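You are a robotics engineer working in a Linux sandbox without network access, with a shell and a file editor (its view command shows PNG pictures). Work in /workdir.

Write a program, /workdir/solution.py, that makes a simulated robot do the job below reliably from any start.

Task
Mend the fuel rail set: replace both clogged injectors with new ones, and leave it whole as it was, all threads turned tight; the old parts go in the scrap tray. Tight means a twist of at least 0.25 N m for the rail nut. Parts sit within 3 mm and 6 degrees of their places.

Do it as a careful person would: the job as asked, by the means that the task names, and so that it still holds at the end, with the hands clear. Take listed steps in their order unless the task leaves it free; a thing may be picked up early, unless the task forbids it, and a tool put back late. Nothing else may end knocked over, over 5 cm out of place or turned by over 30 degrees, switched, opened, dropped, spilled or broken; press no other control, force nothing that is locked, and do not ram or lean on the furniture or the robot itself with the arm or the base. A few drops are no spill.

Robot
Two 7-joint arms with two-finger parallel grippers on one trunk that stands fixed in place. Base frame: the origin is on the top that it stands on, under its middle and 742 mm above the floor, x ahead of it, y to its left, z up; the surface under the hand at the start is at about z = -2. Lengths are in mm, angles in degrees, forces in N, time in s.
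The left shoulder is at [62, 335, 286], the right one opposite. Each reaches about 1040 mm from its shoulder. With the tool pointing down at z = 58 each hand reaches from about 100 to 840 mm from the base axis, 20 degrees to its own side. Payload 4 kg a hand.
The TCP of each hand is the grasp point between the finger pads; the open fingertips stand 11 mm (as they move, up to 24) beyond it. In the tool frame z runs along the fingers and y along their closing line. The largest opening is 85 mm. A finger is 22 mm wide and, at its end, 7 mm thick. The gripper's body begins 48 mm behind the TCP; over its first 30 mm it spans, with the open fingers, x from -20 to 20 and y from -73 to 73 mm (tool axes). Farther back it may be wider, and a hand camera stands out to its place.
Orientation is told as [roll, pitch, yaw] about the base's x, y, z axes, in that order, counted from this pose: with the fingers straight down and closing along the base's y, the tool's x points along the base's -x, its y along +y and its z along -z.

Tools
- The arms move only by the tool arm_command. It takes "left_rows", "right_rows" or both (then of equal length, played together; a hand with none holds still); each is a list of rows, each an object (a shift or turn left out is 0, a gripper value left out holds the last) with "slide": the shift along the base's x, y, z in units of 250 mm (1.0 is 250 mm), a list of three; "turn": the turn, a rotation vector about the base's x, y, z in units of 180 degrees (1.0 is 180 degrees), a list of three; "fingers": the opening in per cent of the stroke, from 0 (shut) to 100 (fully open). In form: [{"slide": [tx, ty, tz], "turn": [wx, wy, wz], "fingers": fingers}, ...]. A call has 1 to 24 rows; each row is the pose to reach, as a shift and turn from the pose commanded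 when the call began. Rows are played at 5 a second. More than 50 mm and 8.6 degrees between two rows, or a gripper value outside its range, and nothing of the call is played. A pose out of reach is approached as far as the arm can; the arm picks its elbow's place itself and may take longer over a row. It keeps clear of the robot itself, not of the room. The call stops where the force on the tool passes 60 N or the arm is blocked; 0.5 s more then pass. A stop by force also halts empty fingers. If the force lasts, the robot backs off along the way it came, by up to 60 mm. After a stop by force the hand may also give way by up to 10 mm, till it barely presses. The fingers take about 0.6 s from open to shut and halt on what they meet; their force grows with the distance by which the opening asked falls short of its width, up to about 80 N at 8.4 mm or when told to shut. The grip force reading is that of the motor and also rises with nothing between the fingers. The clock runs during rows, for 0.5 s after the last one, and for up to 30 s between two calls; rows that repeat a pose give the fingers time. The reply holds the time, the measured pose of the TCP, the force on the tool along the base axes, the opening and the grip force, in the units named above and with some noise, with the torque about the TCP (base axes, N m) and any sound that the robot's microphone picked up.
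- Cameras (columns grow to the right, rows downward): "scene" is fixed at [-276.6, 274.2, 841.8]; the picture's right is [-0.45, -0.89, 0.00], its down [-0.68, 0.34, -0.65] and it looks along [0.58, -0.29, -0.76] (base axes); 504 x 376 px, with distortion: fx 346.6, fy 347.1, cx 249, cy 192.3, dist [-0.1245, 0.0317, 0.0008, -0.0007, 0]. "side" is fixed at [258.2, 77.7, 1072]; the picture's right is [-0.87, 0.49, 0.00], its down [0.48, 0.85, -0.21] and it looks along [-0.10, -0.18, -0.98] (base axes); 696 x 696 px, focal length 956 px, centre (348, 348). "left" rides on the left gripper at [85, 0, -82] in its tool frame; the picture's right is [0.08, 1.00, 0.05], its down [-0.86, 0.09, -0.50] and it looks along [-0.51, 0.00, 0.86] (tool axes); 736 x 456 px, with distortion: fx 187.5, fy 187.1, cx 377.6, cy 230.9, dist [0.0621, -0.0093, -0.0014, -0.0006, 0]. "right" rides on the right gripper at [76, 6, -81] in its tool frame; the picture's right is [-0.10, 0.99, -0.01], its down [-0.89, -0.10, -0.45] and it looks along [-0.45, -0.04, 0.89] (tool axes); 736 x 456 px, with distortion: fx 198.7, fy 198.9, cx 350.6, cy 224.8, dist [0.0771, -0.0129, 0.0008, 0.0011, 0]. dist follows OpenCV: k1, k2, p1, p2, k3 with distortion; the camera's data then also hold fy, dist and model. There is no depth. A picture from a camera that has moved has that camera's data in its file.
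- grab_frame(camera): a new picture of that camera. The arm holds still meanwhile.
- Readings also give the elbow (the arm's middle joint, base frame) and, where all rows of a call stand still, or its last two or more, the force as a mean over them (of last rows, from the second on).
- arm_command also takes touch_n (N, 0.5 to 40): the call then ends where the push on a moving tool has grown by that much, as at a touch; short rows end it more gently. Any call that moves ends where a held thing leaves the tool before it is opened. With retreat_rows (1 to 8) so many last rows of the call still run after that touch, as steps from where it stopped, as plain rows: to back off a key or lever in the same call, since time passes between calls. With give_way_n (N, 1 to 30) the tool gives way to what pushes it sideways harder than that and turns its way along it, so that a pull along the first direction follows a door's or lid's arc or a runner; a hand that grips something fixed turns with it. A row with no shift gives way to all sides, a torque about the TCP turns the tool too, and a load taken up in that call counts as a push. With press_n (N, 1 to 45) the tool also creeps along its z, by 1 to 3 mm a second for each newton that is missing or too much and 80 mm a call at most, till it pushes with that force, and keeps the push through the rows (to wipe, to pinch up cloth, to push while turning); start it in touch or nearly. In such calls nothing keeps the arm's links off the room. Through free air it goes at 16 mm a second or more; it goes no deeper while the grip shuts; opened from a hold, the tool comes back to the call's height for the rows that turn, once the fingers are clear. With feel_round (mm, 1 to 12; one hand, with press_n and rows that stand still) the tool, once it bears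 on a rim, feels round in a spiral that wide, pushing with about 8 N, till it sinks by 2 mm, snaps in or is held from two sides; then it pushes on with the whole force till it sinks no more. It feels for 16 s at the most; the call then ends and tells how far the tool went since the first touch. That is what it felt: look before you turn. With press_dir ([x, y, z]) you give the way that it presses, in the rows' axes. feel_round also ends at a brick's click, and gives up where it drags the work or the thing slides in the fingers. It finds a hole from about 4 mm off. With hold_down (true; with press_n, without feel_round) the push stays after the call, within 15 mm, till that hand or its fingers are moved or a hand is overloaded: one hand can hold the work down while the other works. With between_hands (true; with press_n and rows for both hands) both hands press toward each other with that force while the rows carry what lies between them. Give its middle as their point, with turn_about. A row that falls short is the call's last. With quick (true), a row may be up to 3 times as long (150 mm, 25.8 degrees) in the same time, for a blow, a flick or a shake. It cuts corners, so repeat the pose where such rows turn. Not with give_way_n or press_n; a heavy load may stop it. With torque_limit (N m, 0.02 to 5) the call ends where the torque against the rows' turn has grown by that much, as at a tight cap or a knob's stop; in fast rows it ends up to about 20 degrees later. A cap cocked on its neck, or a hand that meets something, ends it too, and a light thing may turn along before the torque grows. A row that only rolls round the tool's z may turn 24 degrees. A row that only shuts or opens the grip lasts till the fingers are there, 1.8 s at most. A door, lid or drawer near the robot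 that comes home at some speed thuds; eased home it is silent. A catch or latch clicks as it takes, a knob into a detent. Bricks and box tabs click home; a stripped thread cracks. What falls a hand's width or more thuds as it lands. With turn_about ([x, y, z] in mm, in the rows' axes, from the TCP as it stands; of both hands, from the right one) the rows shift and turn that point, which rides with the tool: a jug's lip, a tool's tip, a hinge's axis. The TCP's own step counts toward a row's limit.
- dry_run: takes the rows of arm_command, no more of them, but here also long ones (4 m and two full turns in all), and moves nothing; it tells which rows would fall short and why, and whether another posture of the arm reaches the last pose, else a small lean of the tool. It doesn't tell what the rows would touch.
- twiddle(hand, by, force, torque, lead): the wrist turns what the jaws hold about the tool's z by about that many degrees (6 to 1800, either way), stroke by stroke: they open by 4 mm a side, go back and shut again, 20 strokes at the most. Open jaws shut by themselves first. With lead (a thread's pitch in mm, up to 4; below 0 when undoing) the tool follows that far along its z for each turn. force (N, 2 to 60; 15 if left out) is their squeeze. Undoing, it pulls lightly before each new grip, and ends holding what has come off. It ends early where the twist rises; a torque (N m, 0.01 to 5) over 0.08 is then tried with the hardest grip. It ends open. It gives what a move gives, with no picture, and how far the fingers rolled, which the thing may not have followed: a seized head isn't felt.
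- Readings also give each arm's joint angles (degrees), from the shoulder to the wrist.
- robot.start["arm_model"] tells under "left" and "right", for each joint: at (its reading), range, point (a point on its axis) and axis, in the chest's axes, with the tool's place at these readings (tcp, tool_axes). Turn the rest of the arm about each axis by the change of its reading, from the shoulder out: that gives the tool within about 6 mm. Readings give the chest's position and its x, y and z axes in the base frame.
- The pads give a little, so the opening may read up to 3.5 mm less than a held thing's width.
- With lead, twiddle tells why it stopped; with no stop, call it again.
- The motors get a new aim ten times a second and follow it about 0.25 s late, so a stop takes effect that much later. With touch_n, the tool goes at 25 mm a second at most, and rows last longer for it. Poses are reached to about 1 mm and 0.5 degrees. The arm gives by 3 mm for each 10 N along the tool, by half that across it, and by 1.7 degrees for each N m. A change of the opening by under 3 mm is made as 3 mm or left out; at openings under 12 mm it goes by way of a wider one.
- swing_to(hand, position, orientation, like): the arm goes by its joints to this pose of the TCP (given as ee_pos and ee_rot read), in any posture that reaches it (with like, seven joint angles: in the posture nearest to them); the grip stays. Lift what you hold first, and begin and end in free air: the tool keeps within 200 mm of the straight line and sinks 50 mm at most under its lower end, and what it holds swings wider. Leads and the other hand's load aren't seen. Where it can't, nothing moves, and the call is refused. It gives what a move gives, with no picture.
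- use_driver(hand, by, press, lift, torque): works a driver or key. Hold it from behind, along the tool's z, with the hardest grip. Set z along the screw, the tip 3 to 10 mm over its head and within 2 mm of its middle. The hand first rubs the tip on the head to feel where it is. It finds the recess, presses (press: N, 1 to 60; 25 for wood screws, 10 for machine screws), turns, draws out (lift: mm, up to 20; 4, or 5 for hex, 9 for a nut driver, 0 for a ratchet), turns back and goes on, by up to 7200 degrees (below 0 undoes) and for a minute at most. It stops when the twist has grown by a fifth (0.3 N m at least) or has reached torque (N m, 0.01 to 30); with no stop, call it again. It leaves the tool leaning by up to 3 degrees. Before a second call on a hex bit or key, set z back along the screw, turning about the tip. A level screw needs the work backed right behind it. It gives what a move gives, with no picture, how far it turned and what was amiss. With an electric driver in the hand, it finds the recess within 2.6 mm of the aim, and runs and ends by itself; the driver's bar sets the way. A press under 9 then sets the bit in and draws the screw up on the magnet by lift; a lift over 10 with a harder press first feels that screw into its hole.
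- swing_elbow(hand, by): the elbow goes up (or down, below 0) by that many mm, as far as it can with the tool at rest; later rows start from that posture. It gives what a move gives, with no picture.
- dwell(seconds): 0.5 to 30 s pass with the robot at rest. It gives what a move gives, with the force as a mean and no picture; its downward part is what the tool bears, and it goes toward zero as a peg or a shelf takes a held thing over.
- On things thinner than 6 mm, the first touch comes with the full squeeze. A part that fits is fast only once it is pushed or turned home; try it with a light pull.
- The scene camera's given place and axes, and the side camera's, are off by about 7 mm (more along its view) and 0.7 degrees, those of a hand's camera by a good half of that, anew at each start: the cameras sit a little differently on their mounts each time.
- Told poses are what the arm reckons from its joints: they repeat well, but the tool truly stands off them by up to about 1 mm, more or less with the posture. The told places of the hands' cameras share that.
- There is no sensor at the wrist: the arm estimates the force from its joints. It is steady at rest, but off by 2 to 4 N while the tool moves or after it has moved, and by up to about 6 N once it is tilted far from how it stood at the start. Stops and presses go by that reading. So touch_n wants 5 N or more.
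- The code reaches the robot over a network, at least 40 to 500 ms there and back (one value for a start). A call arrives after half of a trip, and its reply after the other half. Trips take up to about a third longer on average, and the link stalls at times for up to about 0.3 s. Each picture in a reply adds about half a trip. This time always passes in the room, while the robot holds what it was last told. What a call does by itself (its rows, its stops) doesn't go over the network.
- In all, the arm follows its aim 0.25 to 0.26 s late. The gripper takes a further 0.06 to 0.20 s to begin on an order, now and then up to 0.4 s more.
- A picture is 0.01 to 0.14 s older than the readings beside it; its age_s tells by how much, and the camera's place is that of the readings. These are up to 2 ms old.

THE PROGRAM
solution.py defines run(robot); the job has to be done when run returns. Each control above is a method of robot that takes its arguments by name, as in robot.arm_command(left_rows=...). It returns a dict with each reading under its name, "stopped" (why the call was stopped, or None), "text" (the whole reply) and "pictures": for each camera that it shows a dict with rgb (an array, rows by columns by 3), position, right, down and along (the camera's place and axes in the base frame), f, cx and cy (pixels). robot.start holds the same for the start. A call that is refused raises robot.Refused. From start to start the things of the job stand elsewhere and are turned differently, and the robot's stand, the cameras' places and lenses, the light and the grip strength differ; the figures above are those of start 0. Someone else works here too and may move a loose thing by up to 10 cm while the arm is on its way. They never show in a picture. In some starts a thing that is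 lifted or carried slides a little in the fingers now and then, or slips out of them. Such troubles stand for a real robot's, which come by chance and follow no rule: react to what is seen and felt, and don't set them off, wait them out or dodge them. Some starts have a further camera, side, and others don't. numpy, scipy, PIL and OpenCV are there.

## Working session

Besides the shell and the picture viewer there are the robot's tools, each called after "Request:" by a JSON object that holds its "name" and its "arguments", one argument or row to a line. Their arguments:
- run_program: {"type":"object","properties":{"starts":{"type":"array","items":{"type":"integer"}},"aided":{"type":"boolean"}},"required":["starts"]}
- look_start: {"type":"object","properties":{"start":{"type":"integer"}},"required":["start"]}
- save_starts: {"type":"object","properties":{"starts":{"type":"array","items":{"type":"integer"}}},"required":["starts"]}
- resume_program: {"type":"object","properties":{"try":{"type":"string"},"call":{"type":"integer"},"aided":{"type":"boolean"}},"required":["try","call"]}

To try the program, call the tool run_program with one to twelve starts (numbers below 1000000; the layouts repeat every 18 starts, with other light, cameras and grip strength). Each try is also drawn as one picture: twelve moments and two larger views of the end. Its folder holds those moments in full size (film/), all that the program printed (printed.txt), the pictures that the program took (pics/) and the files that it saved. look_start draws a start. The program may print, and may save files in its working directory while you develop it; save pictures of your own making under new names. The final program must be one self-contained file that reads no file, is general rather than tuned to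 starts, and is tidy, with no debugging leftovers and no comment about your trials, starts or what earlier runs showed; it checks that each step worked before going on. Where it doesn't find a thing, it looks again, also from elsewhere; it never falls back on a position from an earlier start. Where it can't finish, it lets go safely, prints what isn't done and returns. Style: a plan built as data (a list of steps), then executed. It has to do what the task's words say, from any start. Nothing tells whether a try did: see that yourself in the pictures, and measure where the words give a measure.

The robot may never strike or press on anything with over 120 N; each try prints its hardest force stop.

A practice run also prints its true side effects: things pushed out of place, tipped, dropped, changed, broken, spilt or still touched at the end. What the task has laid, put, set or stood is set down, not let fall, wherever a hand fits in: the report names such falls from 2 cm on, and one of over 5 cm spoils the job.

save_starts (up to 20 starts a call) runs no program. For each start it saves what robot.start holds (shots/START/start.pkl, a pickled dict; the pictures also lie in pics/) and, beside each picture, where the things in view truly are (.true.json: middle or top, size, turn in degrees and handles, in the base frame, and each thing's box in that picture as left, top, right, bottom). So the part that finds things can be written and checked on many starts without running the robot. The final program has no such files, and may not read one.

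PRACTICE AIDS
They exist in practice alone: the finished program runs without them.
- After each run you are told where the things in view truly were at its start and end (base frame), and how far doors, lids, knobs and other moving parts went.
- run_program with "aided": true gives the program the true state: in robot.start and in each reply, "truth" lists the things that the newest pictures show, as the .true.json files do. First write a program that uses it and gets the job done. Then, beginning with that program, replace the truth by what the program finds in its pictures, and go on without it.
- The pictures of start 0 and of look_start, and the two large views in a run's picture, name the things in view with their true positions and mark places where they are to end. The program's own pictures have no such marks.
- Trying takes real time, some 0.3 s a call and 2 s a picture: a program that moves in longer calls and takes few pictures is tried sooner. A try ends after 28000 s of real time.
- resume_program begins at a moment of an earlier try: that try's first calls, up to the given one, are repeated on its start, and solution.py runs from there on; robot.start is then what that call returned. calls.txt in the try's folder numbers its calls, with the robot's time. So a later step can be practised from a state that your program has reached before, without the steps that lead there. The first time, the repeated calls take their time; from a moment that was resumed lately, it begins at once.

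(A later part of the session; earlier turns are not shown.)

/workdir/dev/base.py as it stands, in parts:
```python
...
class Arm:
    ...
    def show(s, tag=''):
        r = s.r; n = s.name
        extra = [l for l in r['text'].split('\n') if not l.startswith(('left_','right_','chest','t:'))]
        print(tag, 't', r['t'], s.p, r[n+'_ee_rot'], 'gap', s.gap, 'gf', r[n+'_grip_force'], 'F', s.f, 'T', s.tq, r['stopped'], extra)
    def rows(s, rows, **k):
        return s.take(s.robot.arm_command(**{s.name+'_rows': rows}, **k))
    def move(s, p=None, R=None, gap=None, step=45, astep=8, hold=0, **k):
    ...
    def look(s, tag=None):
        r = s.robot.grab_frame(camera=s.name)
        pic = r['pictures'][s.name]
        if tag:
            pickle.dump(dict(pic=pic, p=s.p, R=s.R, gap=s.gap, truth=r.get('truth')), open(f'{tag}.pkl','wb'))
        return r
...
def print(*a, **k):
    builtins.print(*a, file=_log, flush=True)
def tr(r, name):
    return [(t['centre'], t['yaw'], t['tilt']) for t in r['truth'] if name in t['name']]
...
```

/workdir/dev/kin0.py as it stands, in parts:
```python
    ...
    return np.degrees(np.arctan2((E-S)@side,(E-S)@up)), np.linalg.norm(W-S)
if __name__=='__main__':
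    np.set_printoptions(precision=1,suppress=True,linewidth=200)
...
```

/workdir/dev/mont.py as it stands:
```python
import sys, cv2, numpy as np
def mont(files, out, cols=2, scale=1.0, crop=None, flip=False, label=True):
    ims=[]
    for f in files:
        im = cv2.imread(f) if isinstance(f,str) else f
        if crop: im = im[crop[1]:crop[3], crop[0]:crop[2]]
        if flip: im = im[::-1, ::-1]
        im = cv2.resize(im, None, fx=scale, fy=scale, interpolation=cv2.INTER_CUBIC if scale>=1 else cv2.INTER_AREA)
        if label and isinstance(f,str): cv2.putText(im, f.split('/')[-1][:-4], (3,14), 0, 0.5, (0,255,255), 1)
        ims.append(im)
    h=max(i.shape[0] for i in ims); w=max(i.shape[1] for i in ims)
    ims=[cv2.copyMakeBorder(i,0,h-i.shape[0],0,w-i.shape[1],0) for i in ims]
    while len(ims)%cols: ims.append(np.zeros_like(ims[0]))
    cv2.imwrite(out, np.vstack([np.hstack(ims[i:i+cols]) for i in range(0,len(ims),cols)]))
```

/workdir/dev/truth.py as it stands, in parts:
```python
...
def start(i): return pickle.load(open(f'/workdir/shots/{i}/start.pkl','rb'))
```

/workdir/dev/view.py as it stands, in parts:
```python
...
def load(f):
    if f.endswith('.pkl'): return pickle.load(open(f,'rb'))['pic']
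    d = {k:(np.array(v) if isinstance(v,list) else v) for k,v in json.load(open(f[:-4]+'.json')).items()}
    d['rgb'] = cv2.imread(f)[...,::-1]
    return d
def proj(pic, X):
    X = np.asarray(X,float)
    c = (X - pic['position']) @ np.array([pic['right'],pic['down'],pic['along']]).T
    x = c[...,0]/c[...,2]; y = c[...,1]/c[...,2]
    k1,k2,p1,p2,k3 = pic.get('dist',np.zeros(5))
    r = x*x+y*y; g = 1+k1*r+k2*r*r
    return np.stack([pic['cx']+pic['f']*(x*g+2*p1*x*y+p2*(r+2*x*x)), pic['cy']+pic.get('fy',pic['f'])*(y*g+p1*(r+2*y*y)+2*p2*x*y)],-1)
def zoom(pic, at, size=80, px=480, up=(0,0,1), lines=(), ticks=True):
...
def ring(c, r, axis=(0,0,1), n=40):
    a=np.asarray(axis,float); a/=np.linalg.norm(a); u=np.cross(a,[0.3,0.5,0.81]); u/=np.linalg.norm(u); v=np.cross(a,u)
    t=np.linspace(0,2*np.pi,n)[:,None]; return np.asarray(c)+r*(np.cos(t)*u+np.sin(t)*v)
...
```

View /workdir/v/a.jpg

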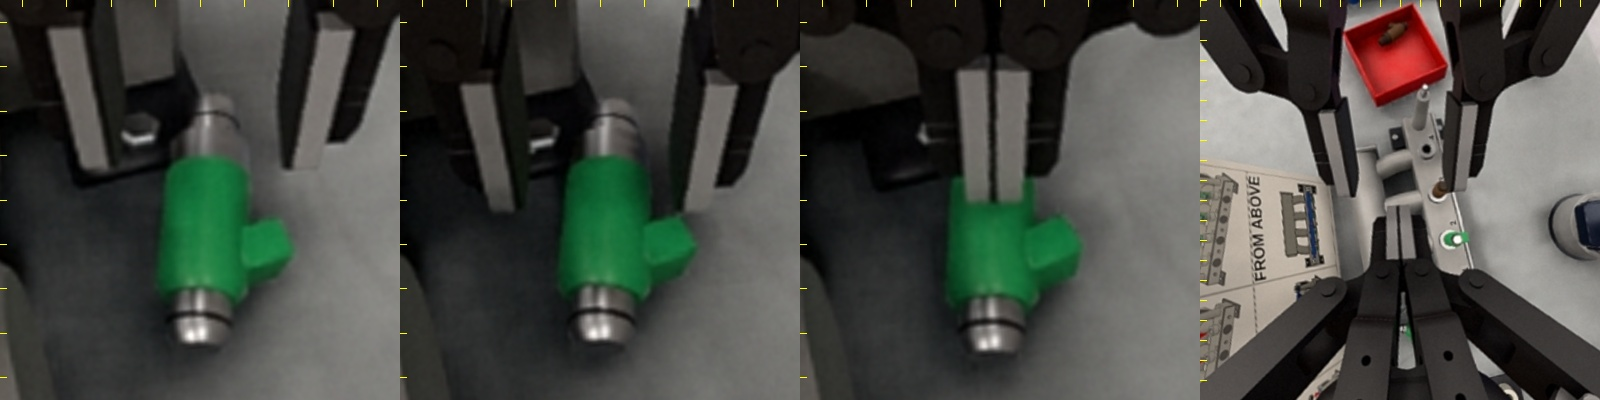

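```bash
cd /workdir; sed -n 117,128p runs/008_start0/calls.txt; cat > dev/e7.py <<'EOF'
def run(robot):
    L = Arm(robot,'left'); Rr = Arm(robot,'right')
    for gap,dx in ((32,0),(26,0),(44,0),(32,-6)):
        L.move([270+dx,144.5-dx*.14,50], gap=gap, hold=3); L.show('top')
        for k in range(5):
            L.rows([dict(slide=[0,0,-(10 if k==0 else 4)/250])]); print('   ',L.p, L.f, L.tq)
            if L.f[2]>20: break
        r = L.look(f'p{gap}_{dx}'); print(tr(r,'port'))
        L.move([270,144.5,50])
EOF
cat dev/base.py dev/e7.py > solution.py
```

```text
117 183.2 s arm_command
118 185.2 s swing_elbow
119 188.6 s arm_command
120 191.4 s arm_command
121 191.5 s grab_frame
122 193.0 s arm_command
123 193.1 s grab_frame
124 194.0 s arm_command
125 194.1 s grab_frame
126 195.9 s arm_command
127 196.0 s grab_frame
128 197.5 s arm_command
```

Request:
{"name": "resume_program", "arguments": {
  "try": "008_start0",
  "call": 124,
  "aided": true
}}

```text
start 0: the program ran to its end; ended at 221 s after 32 calls; force stops 0; side effects: the hand isn't clear of inj; picture: runs/009_start0/film.png
truly, at the start (base frame, mm): fuel rail middle [235.0, -24.0, 115.0], turned -80.0 degrees; port injector middle [214.0, 76.0, 72.0], turned -80.0 degrees; port injector middle [225.0, 9.0, 72.0], turned -80.0 degrees; port injector middle [279.0, 148.0, 8.0], turned 57.0 degrees; port injector middle [33.0, 201.0, 8.0], turned 75.0 degrees; rail nut middle [210.0, 124.0, 133.0], turned -71.0 degrees; rail nut middle [261.0, -173.0, 132.0], turned -149.0 degrees; clogged injector middle [236.0, -59.0, 72.0], turned -80.0 degrees; clogged injector middle [248.0, -127.0, 72.0], turned -80.0 degrees; scrap tray inside top [292.0, -315.0, 2.0], turned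 113.0 degrees; leaflet middle [484.0, 116.0, 128.0], turned -84.0 degrees; scrap tray middle [292.0, -315.0, 16.0], turned -67.0 degrees
truly, at the end (base frame, mm): fuel rail middle [331.0, -459.0, 20.0], turned -170.0 degrees; port injector middle [214.0, 76.0, 72.0], turned -80.0 degrees; port injector middle [225.0, 9.0, 72.0], turned -80.0 degrees; port injector middle [286.0, 136.0, 7.0], turned 44.0 degrees; port injector middle [33.0, 201.0, 8.0], turned 75.0 degrees; rail nut middle [301.0, 290.0, 5.0], turned 44.0 degrees; rail nut middle [439.0, -298.0, 5.0], turned 32.0 degrees; clogged injector middle [236.0, -59.0, 72.0], turned -80.0 degrees; clogged injector middle [296.0, -365.0, 11.0], turned -54.0 degrees; scrap tray inside top [292.0, -315.0, 2.0], turned 113.0 degrees; leaflet middle [484.0, 116.0, 128.0], turned -84.0 degrees; scrap tray middle [292.0, -315.0, 16.0], turned -67.0 degrees
```

```bash
cd /workdir; cat $(ls -d runs/* | tail -1)/log.txt | sed 's/\["[a-z]* joints allow a turn about the tool.s z of.*//' | cut -c1-300
```

```text
top t 195.4 [269.4 144.1  50.7] [0.3, 0.1, 171.9] gap 32.0 gf 0.0 F [-1.  -0.7  1.2] T [ 0.04 -0.11 -0.1 ] None 
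    [270.7 144.3  41. ] [-0.1 -0.3 -0.1] [-0.06  0.01 -0.04]
    [270.5 144.8  37. ] [0.  0.8 0.2] [-0.25 -0.01 -0.04]
    [270.8 144.7  34.4] [2.5 0.8 6.1] [-0.08  0.33 -0.01]
    [269.6 144.4  28.4] [-0.2 -1.4  1.1] [ 0.15  0.12 -0.02]
    [270.4 144.   26.6] [-1.   2.6  6.4] [-0.42  0.07  0.02]
[([214.0, 76.0, 72.0], -80.0, 0), ([225.0, 9.0, 72.0], -80.0, 0), ([278.0, 145.0, 8.0], 59.0, 94), ([33.0, 201.0, 8.0], 75.0, 90)]
top t 202.0 [269.5 144.   50.1] [0.1, 0.1, 171.9] gap 26.0 gf 0.0 F [ 0.8 -0.5  1.3] T [-0.07  0.13 -0.15] None 
    [269.7 144.   39.8] [1.4 0.5 1.2] [-0.04  0.14 -0.06]
    [269.5 144.3  36. ] [-0.4  0.6  1.3] [-0.18 -0.05 -0.03]
    [269.5 144.5  31.8] [-0.2 -0.4  1.6] [-0.02  0.02 -0.08]
    [270.1 144.1  27.9] [-0.3  0.3  0. ] [-0.16  0.06 -0.04]
    [270.6 143.8  27. ] [1.8 2.8 9. ] [-0.42  0.29 -0.06]
[([214.0, 76.0, 72.0], -80.0, 0), ([225.0, 9.0, 72.0], -80.0, 0), ([279.0, 142.0, 10.0], 87.0, 85), ([33.0, 201.0, 8.0], 75.0, 90)]
top t 208.5 [270.7 144.7  49.1] [0.2, 0.1, 171.8] gap 44.5 gf 0.1 F [0.1 0.6 2. ] T [-0.2   0.16 -0.16] None 
    [270.1 144.9  40. ] [ 0.6 -0.2  1.5] [-0.07  0.2  -0.07]
    [270.9 144.3  36.3] [-1.4 -0.4  2.1] [-0.13 -0.18 -0.07]
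    [270.9 142.6  35.3] [ 0.6 -0.9  9.1] [-0.35  0.17  0.02]
    [270.2 143.1  30.3] [ 0.5 -1.3  7.9] [-0.17 -0.01 -0.01]
    [270.7 143.3  30. ] [-1.3 -0.9 15.8] [-0.19 -0.04 -0.07]
[([214.0, 76.0, 72.0], -80.0, 0), ([225.0, 9.0, 72.0], -80.0, 0), ([279.0, 134.0, 7.0], 39.0, 90), ([33.0, 201.0, 8.0], 75.0, 90)]
top t 215.1 [264.3 145.4  49.6] [0.0, 0.2, 171.8] gap 32.5 gf 0.1 F [0.5 1.2 0.2] T [-0.2   0.07 -0.07] None 
    [263.7 145.4  39.8] [0.9 1.5 2.1] [-0.32  0.16 -0.03]
    [263.4 145.5  36.7] [-0.5  0.3 -0.4] [-0.17 -0.01 -0.05]
    [263.7 145.2  34.1] [-1.5 -0.9  5.9] [-0.01 -0.04  0.02]
    [263.6 145.1  33.8] [-2.9  0.5 18.1] [-0.01 -0.07  0.03]
    [263.4 145.   33.6] [-4.1  1.5 26.5] [ 0.02 -0.07  0.07]
[([214.0, 76.0, 72.0], -80.0, 0), ([225.0, 9.0, 72.0], -80.0, 0), ([279.0, 135.0, 7.0], 25.0, 86), ([33.0, 201.0, 8.0], 75.0, 90)]
```

```bash
cd /workdir/dev; cat >> view.py <<'EOF'
from scipy.spatial.transform import Rotation as Rot
DOWN=np.diag([-1.,1,-1])
def totool(pic,p,R):
    q=dict(pic); q['position']=(pic['position']-np.asarray(p))@R
    for k in ('right','down','along'): q[k]=pic[k]@R
    return q
def startpic(i,n):
    s=pickle.load(open(f'/workdir/shots/{i}/start.pkl','rb'))
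    return totool(s['pictures'][n], s[n+'_ee_pos'], Rot.from_euler('xyz',s[n+'_ee_rot'],degrees=True).as_matrix()@DOWN)
EOF
python3 -c "
from view import *
ims=[]
for i,n in ((0,'right'),(4,'left'),(8,'right'),(14,'right')):
  pic=startpic(i,n)
  for s in (-1,1):
    h=42.65; t=11
    lines=[[(x,s*h,z) for x,z in ((11,t),(-11,t),(-11,t-37.5),(11,t-37.5),(11,t))],[(11,s*y,z) for y,z in ((h,t),(h+7.5,t),(h+7.5,t-37.5),(h,t-37.5))]]
    ims.append(zoom(pic,[0,s*46,-8],60,400,up=(0,0,-1),lines=lines if s>0 else ()))
mont(ims,'../v/a.jpg',4)
for n in ('left','right'):
  P=np.array([np.r_[startpic(i,n)['position'],startpic(i,n)['along'],startpic(i,n)['f']] for i in range(18)]); print(P.min(0).round(2),P.max(0).round(2))
"
```

```text
[ 7.560e+01 -5.900e+00 -8.580e+01 -5.100e-01 -6.000e-02  8.600e-01
  1.875e+02] [ 8.680e+01  5.260e+00 -7.945e+01 -3.600e-01  6.000e-02  9.300e-01
  3.143e+02]
[ 7.49e+01 -5.60e+00 -8.40e+01 -5.00e-01 -7.00e-02  8.70e-01  1.77e+02] [ 8.575e+01  6.020e+00 -7.764e+01 -3.600e-01  7.000e-02  9.300e-01
  3.017e+02]
```

View /workdir/v/a.jpg

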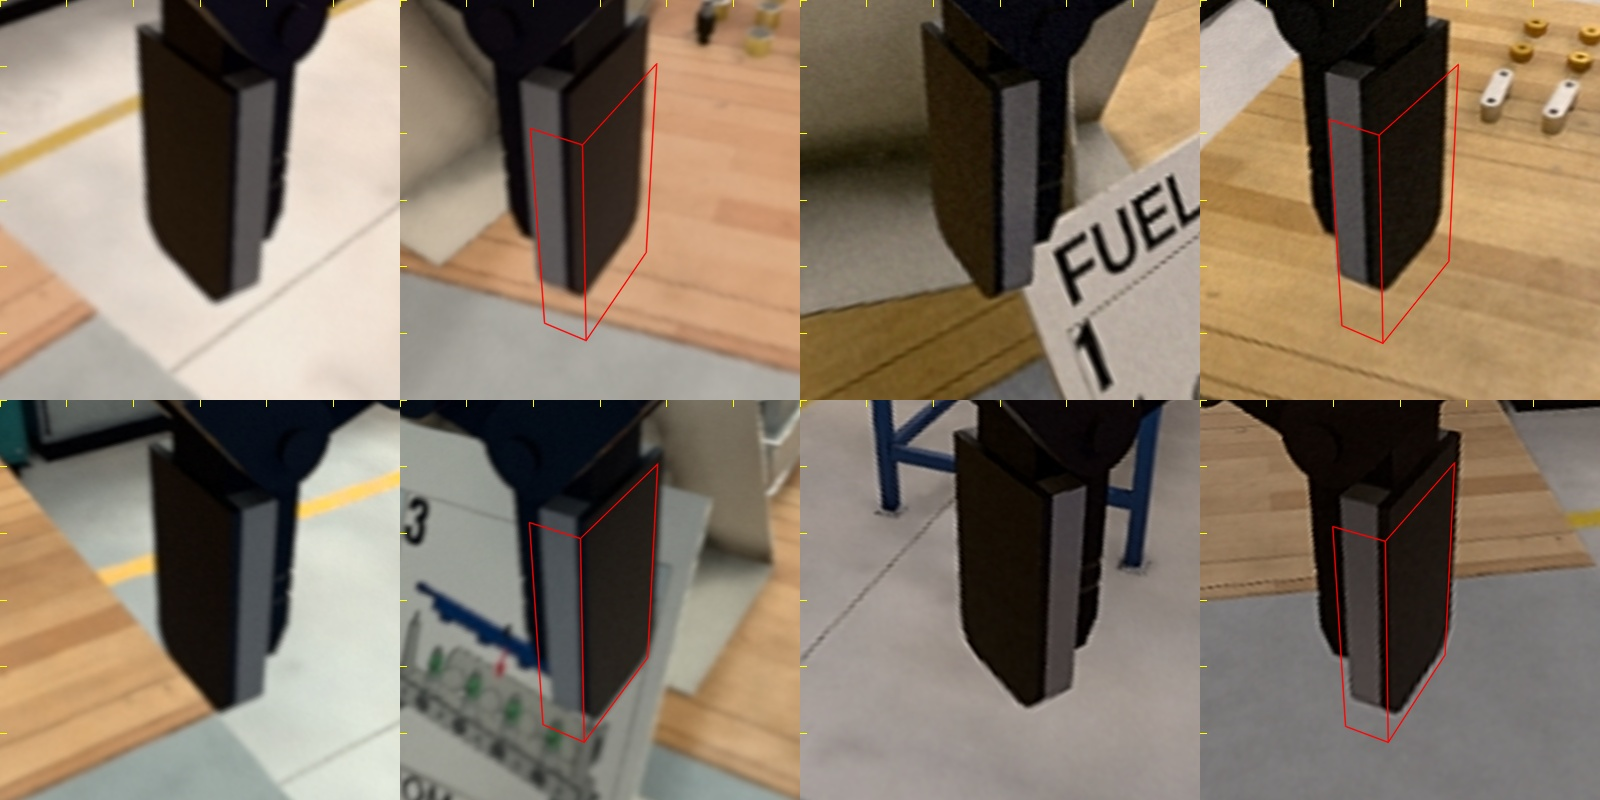

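```bash
cd /workdir/dev; cat > cal0.py <<'EOF'
from view import *
from scipy.optimize import least_squares
from scipy.ndimage import map_coordinates, gaussian_filter
np.set_printoptions(precision=2,suppress=True,linewidth=200)
def sample(im,uv): return map_coordinates(im,[uv[...,1],uv[...,0]],order=1,mode='nearest')
def edges(h=42.65,t=11):
    P=[];Q=[]
    for s in (-1,1):
        for a,b,n in (((-11,h,t-30),(-11,h,t-4),10),((-8,h,t),(9,h,t),10),((11,h+1.2,t),(11,h+5.5,t),5)):
            a=np.array(a)*[1,s,1]; b=np.array(b)*[1,s,1]
            P.append(np.linspace(a,b,n)); Q.append(np.tile((b-a)/np.linalg.norm(b-a)*s,(n,1)))
    return np.vstack(P),np.vstack(Q)
def fit(pic,h=42.65,t=11):
    g=gaussian_filter(pic['rgb'].astype(float).mean(2),0.6)
    P,Q=edges(h,t)
    uv=proj(pic,P); tn=proj(pic,P+Q)-uv; tn/=np.linalg.norm(tn,axis=1)[:,None]; nr=np.c_[tn[:,1],-tn[:,0]]
    lg=np.log(g+20)
    v=-pic['position']/np.linalg.norm(pic['position']); a=np.cross(v,[0,1,0]); a/=np.linalg.norm(a); b=np.cross(v,a)
    D=np.array([i*a+j*b+k*v for i in np.arange(-12,12.1,.7) for j in np.arange(-12,12.1,.7) for k in np.arange(-12,12.1,2)])
    U=proj(pic,P[None]-D[:,None]); sc=np.clip(sample(lg,U+nr)-sample(lg,U-nr),-.6,.6).mean(1)
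    d=D[sc.argmax()]
    for it in range(3):
        uv=proj(pic,P-d); o=np.arange(-2,2.01,.1)
        pr=sample(g,uv[:,None]+nr[:,None]*(o[:,None]+.7))-sample(g,uv[:,None]+nr[:,None]*(o[:,None]-.7))
        w=np.clip(pr-0.6*pr.max(1)[:,None],1e-9,None); tg=uv+nr*((w*o).sum(1)/w.sum(1))[:,None]
        r=least_squares(lambda d:((proj(pic,P-d)-tg)*nr).sum(1),d,loss='soft_l1',f_scale=.3); d=r.x
    return d,sc.max(),r.fun
if __name__=='__main__':
    A=[];F=[]
    for i in list(range(19))+[31,1010,500005]:
        for n in ('left','right'):
            d,sc,f=fit(startpic(i,n)); A.append(np.r_[d,sc,f.std()]); F.append(f)
    A=np.array(A); print(A.reshape(-1,10)); print(A.mean(0),A.std(0)); print(np.median(F,0))
EOF
python3 cal0.py
```

```text
[[-1.34  0.72  6.5   0.52  0.68 -1.12 -0.94  8.54  0.48  0.88]
 [-4.4   4.22 11.96  0.45  0.89 -2.09  0.44  4.72  0.46  0.79]
 [ 0.81 -3.89  5.35  0.45  0.5  -2.01 -0.59  6.95  0.45  0.71]
 [-2.65  5.69 -1.69  0.48  0.9  -0.84  0.8   5.57  0.45  0.8 ]
 [ 2.05 -2.36  6.58  0.39  0.71  3.25 -1.71 -6.43  0.43  0.99]
 [ 1.54 -4.78 -4.08  0.48  0.82  0.85 -0.39  1.93  0.43  0.96]
 [-4.63  0.48  0.46  0.47  0.93 -0.2  -1.01 -1.49  0.43  0.7 ]
 [ 2.14 -1.01 -2.07  0.43  0.69  1.4  -3.3   4.43  0.45  0.86]
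 [-4.11  0.17 -2.55  0.46  0.68 -0.63  1.32  3.94  0.45  0.78]
 [-7.99  1.46  6.83  0.45  0.87 -4.94  0.05  1.85  0.47  0.75]
 [ 1.33  4.53  4.5   0.46  0.91  3.56  2.84 -5.54  0.42  0.95]
 [ 4.33  2.52 -9.24  0.52  0.76 -0.09 -1.18 -1.78  0.56  0.75]
 [-1.49  1.93  0.16  0.46  0.88  0.4  -3.52  3.38  0.48  0.92]
 [ 4.34  2.89  2.74  0.45  0.72  7.43  0.59 -3.93  0.44  0.82]
 [-2.97  6.28 -2.45  0.33  0.59 -1.18  1.37  6.59  0.49  0.82]
 [ 3.33 -3.28 -0.    0.33  0.98  0.18  5.34  1.59  0.4   0.75]
 [-7.39 -2.86  6.24  0.44  1.01  6.32 -2.56 -1.69  0.46  0.46]
 [ 0.15  7.3   2.28  0.43  0.84  4.23  1.72 -0.97  0.45  1.06]
 [ 1.35 -0.13 -1.33  0.38  0.67  1.4   0.15  1.94  0.45  0.65]
 [ 2.13  2.77  3.72  0.49  0.74  1.28  3.51  1.06  0.45  0.91]
 [ 0.48 -2.23 -5.91  0.5   0.74 -3.73 -0.76  7.71  0.45  0.77]
 [ 0.48 -0.81 -3.18  0.46  0.77  3.64 -3.72 -2.86  0.5   0.85]]
[0.1  0.41 1.37 0.45 0.8 ] [3.27 2.87 4.57 0.04 0.13]
[ 0.16  0.27  0.23  0.32  0.38  0.35  0.48  0.44  0.41  0.46  0.21 -0.28 -0.36 -0.45 -0.39 -0.41 -0.39 -0.41 -0.34  0.01  1.62  1.64  1.64  1.57  1.53  0.39  0.46  0.35  0.39  0.36  0.45  0.47  0.5
  0.53  0.46  0.1  -0.33 -0.42 -0.36 -0.39 -0.35 -0.36 -0.36 -0.37  0.11  1.12  1.12  1.3   1.1   1.18]
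```

```bash
cd /workdir/dev; sed -i 's/for a,b,n in (((-11,h,t-30),(-11,h,t-4),10),((-8,h,t),(9,h,t),10),((11,h+1.2,t),(11,h+5.5,t),5)):/for a,b,n in (((-11,h,t-30),(-11,h,t-4),10),((-6.5,h,t),(7.5,h,t),10)):/' cal0.py
cat > ba.py <<'EOF'
from view import *
import glob, sys
from cal0 import fit
from scipy.optimize import least_squares
def undist(pic,uv):
    K=np.array([[pic['f'],0,pic['cx']],[0,pic['fy'],pic['cy']],[0,0,1]])
    return cv2.undistortPointsIter(np.asarray(uv,float)[:,None],K,pic['dist'],None,None,(3,40,1e-8))[:,0]
def ba(D, extra=False):
    sift=cv2.SIFT_create(1500,contrastThreshold=0.02); K=[]
    for d in D:
        g=cv2.cvtColor(np.ascontiguousarray(d['pic']['rgb']),cv2.COLOR_RGB2GRAY); k,de=sift.detectAndCompute(g,None)
        uv=np.array([p.pt for p in k])-0.25; K.append((np.c_[undist(d['pic'],uv),np.ones(len(uv))],de))
    A=np.array([[d['pic'][k] for k in('right','down','along')] for d in D]).transpose(0,2,1); C=np.array([d['pic']['position'] for d in D]); Rt=np.array([d['R'] for d in D])
    I=[];J=[];U=[];V=[]
    bf=cv2.BFMatcher()
    for i in range(len(D)):
        for j in range(i):
            if np.linalg.norm(C[i]-C[j])<20: continue
            for m,n in bf.knnMatch(K[i][1],K[j][1],k=2):
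                if m.distance<.65*n.distance and np.linalg.norm(K[i][0][m.queryIdx]-K[j][0][m.trainIdx])>.03: I.append(i);J.append(j);U.append(K[i][0][m.queryIdx]);V.append(K[j][0][m.trainIdx])
    I,J,U,V=map(np.array,(I,J,U,V))
    def res(x,m):
        B=A@Rot.from_rotvec(x[3:6],degrees=True).as_matrix(); c=C+Rt@x[:3]
        s=np.array([1,1,1+x[6]/100]) if extra else 1
        a=np.einsum('nij,nj->ni',B[I[m]],U[m]*s); b=np.einsum('nij,nj->ni',B[J[m]],V[m]*s); a/=np.linalg.norm(a,axis=1)[:,None]; b/=np.linalg.norm(b,axis=1)[:,None]
        t=c[J[m]]-c[I[m]]; t/=np.linalg.norm(t,axis=1)[:,None]
        return (np.cross(a,b)*t).sum(1)/np.sqrt((np.cross(a,t)**2).sum(1)+(np.cross(b,t)**2).sum(1))*200
    x=np.zeros(7 if extra else 6); al=np.ones(len(I),bool)
    for th in (8,3,1.2):
        m=abs(res(x,al))<th; r=least_squares(res,x,args=(m,),loss='cauchy',f_scale=th/4); x=r.x
    print(len(I),m.sum(),'x',x,'rms',r.fun.std().round(2),'sd',np.sqrt(np.diag(np.linalg.inv(r.jac.T@r.jac)))*r.fun.std())
    return x
if __name__=='__main__':
  AL=[pickle.load(open(f,'rb')) for f in sorted(glob.glob('../runs/00[2678]_start0/*.pkl'))]
  for f,n in ((187.5,'left'),(198.7,'right')):
    D=[d for d in AL if d['pic']['f']==f]
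    ba(D,True); x=ba(D)
    for d in [d for d in D if d['gap']>85][:5]:
        pic=totool(d['pic'],d['p'],d['R']); d0=fit(pic)
        B=np.array([pic[k] for k in('right','down','along')]).T@Rot.from_rotvec(x[3:],degrees=True).as_matrix()
        pic['right'],pic['down'],pic['along']=B.T; pic['position']=pic['position']+x[:3]
        d1=fit(pic); print('  fingers',d0[0],d0[2].std().round(2),'after BA',d1[0],d1[2].std().round(2))
EOF
time python3 ba.py
```

```text
7867 3191 x [-0.32  0.05  6.28 -0.52  0.22  0.18  0.1 ] rms 0.33 sd [0.19 0.13 0.31 0.03 0.02 0.02 0.11]
7867 3192 x [-0.45  0.02  6.54 -0.52  0.23  0.18] rms 0.33 sd [0.13 0.13 0.15 0.03 0.02 0.02]
  fingers [-1.07  0.47  5.61] 0.3 after BA [-0.03 -0.04 -0.15] 0.31
  fingers [-1.27  0.84  5.8 ] 0.37 after BA [-0.18  0.32  0.03] 0.24
  fingers [-1.2   1.08  6.47] 0.41 after BA [-0.18  0.54  0.7 ] 0.15
  fingers [-1.69  0.58  6.  ] 0.27 after BA [-0.59  0.08  0.21] 0.27
  fingers [-1.63  0.52  5.72] 0.25 after BA [-0.53 -0.01 -0.05] 0.24
14885 9366 x [-0.25 -1.31  9.1   0.06  0.04 -0.16  0.35] rms 0.26 sd [0.1  0.09 0.27 0.01 0.02 0.01 0.05]
14885 9362 x [-0.2  -1.01 10.64  0.03 -0.01 -0.15] rms 0.26 sd [0.1  0.07 0.16 0.01 0.02 0.01]
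  fingers [-1.57 -1.03  7.98] 0.43 after BA [-1.4  -0.1  -2.66] 0.35
real	0m15.346s
user	0m25.379s
sys	0m0.680s
```

```bash
cd /workdir/dev; cat > m0.py <<'EOF'
from view import *
from scipy.spatial import ConvexHull
def rz(d): return Rot.from_euler('z',d,degrees=True).as_matrix()
def rx(d): return Rot.from_euler('x',d,degrees=True).as_matrix()
def cal(f):
    d=pickle.load(open('/workdir/runs/'+f[:3]+'_start0/'+f[3:]+'.pkl','rb')); pic=dict(d['pic'])
    x=np.array([-0.7,0.1,6.6,-0.52,0.23,0.18]) if pic['f']==187.5 else np.array([-1.3,-1.05,8.4,0.05,0,-.15])
    B=np.array([pic[k] for k in('right','down','along')]).T@Rot.from_rotvec(x[3:],degrees=True).as_matrix()
    pic['right'],pic['down'],pic['along']=B.T; pic['position']=pic['position']+d['R']@x[:3]; pic['tool']=(d['p'],d['R'],d['gap'])
    return pic
s=.9535; O=np.array([235.5,-24.4,-2]); F=rz(-80.2)
def W(p): return O+s*np.asarray(p,float)@F.T
def boxl(x0,x1,y0,y1,z0,z1):
    return [[(x0,y0,z),(x1,y0,z),(x1,y1,z),(x0,y1,z),(x0,y0,z)] for z in (z0,z1)]+[[(x,y,z0),(x,y,z1)] for x in (x0,x1) for y in (y0,y1)]
def plane(pic,o,a,b,ra,rb,k=4,step=10):
    A=np.arange(ra[0]*k,ra[1]*k)/k; B=np.arange(rb[1]*k,rb[0]*k,-1)/k
    X=W(np.asarray(o)+A[None,:,None]*np.array(a)+B[:,None,None]*np.array(b)); uv=proj(pic,X).astype(np.float32)
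    im=cv2.remap(np.ascontiguousarray(pic['rgb'][...,::-1]),uv[...,0],uv[...,1],cv2.INTER_CUBIC); g=im.copy()
    for i,v in enumerate(A):
        if v%step==0: cv2.line(g,(i,0),(i,len(B)),(0,255,255),1); 
    for i,v in enumerate(B):
        if v%step==0: cv2.line(g,(0,i),(len(A),i),(0,255,255),1)
    im=cv2.addWeighted(im,.8,g,.2,0)
    for i,v in enumerate(A):
        if v%(2*step)==0: cv2.putText(im,str(int(v)),(i+1,10),0,.35,(0,0,255))
    for i,v in enumerate(B):
        if v%(2*step)==0: cv2.putText(im,str(int(v)),(1,i-1),0,.35,(0,0,255))
    return im
EOF
python3 -c "
from m0 import *
X,Y,Z=np.eye(3)
mont([plane(cal('002e'),[0,-4.5,0],X,Z,(-190,-10),(10,160),3),plane(cal('002g'),[-150,0,0],-Y,Z,(-140,60),(-20,130),3),plane(cal('002a'),[0,0,50],X,Y,(-200,200),(-100,200),1.5,20)],'../v/a.jpg',3)
"
```

```text
(no output)
```

View /workdir/v/a.jpg

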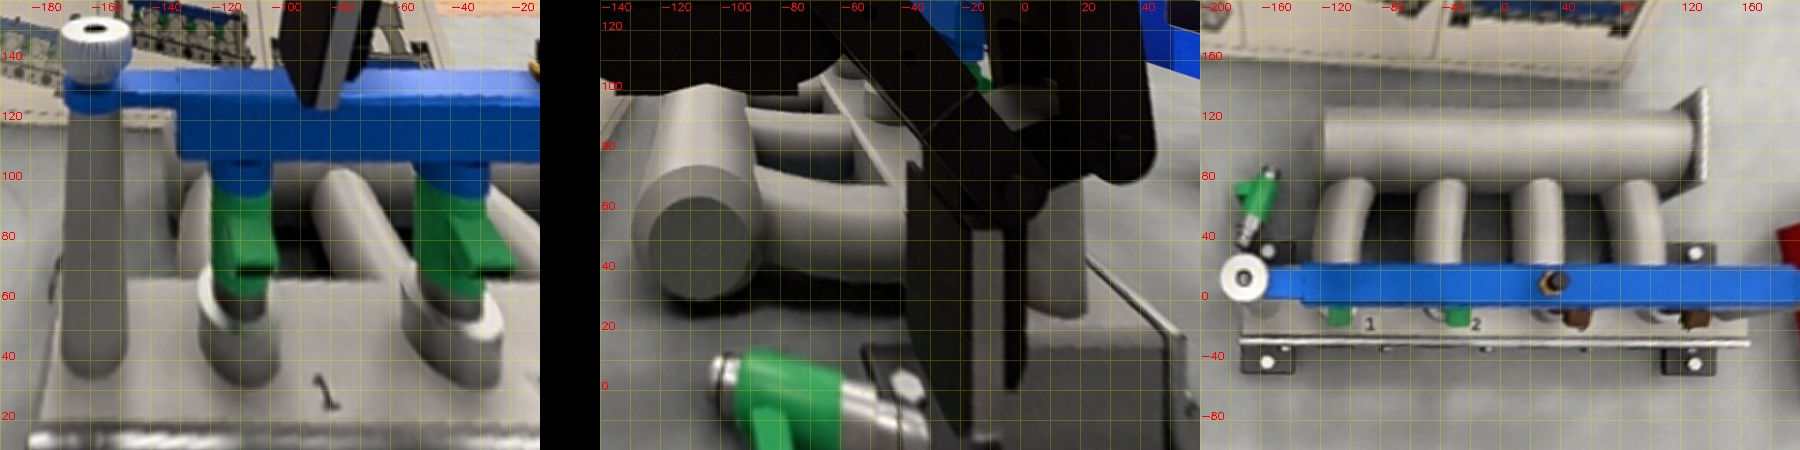

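```bash
cd /workdir/dev; python3 -c "
from m0 import *
L=boxl(-172,172,-28,28,0,46)+boxl(-130,130,-11,11,113,131)
for k in (-1,1):
    L+=boxl(k*135,k*171,-50,50,0,4)+[ring((k*158,0,z),r) for z,r in ((46,10),(126,10),(141,3))]+[ring((k*155,j*39,8),5) for j in (-1,1)]
for x in (-108,-36,36,108): L+=[ring((x,0,58),14),ring((x,0,58),7),ring((x,28,24),14,(0,1,0)),ring((x*.92,80,40),14,(0,1,0))]
L+=[ring((x,103,40),23,(1,0,0)) for x in (-122,0,125)]+boxl(125,129,75,131,12,68)
L=[W(l) for l in L]
mont([zoom(cal('002f'),W([-120,40,40]),200,520,lines=L),zoom(cal('007q'),W([120,10,50]),170,520,lines=L),zoom(cal('007i'),W([110,40,50]),220,520,lines=L)],'../v/a.jpg',3)
"
```

```text
(no output)
```

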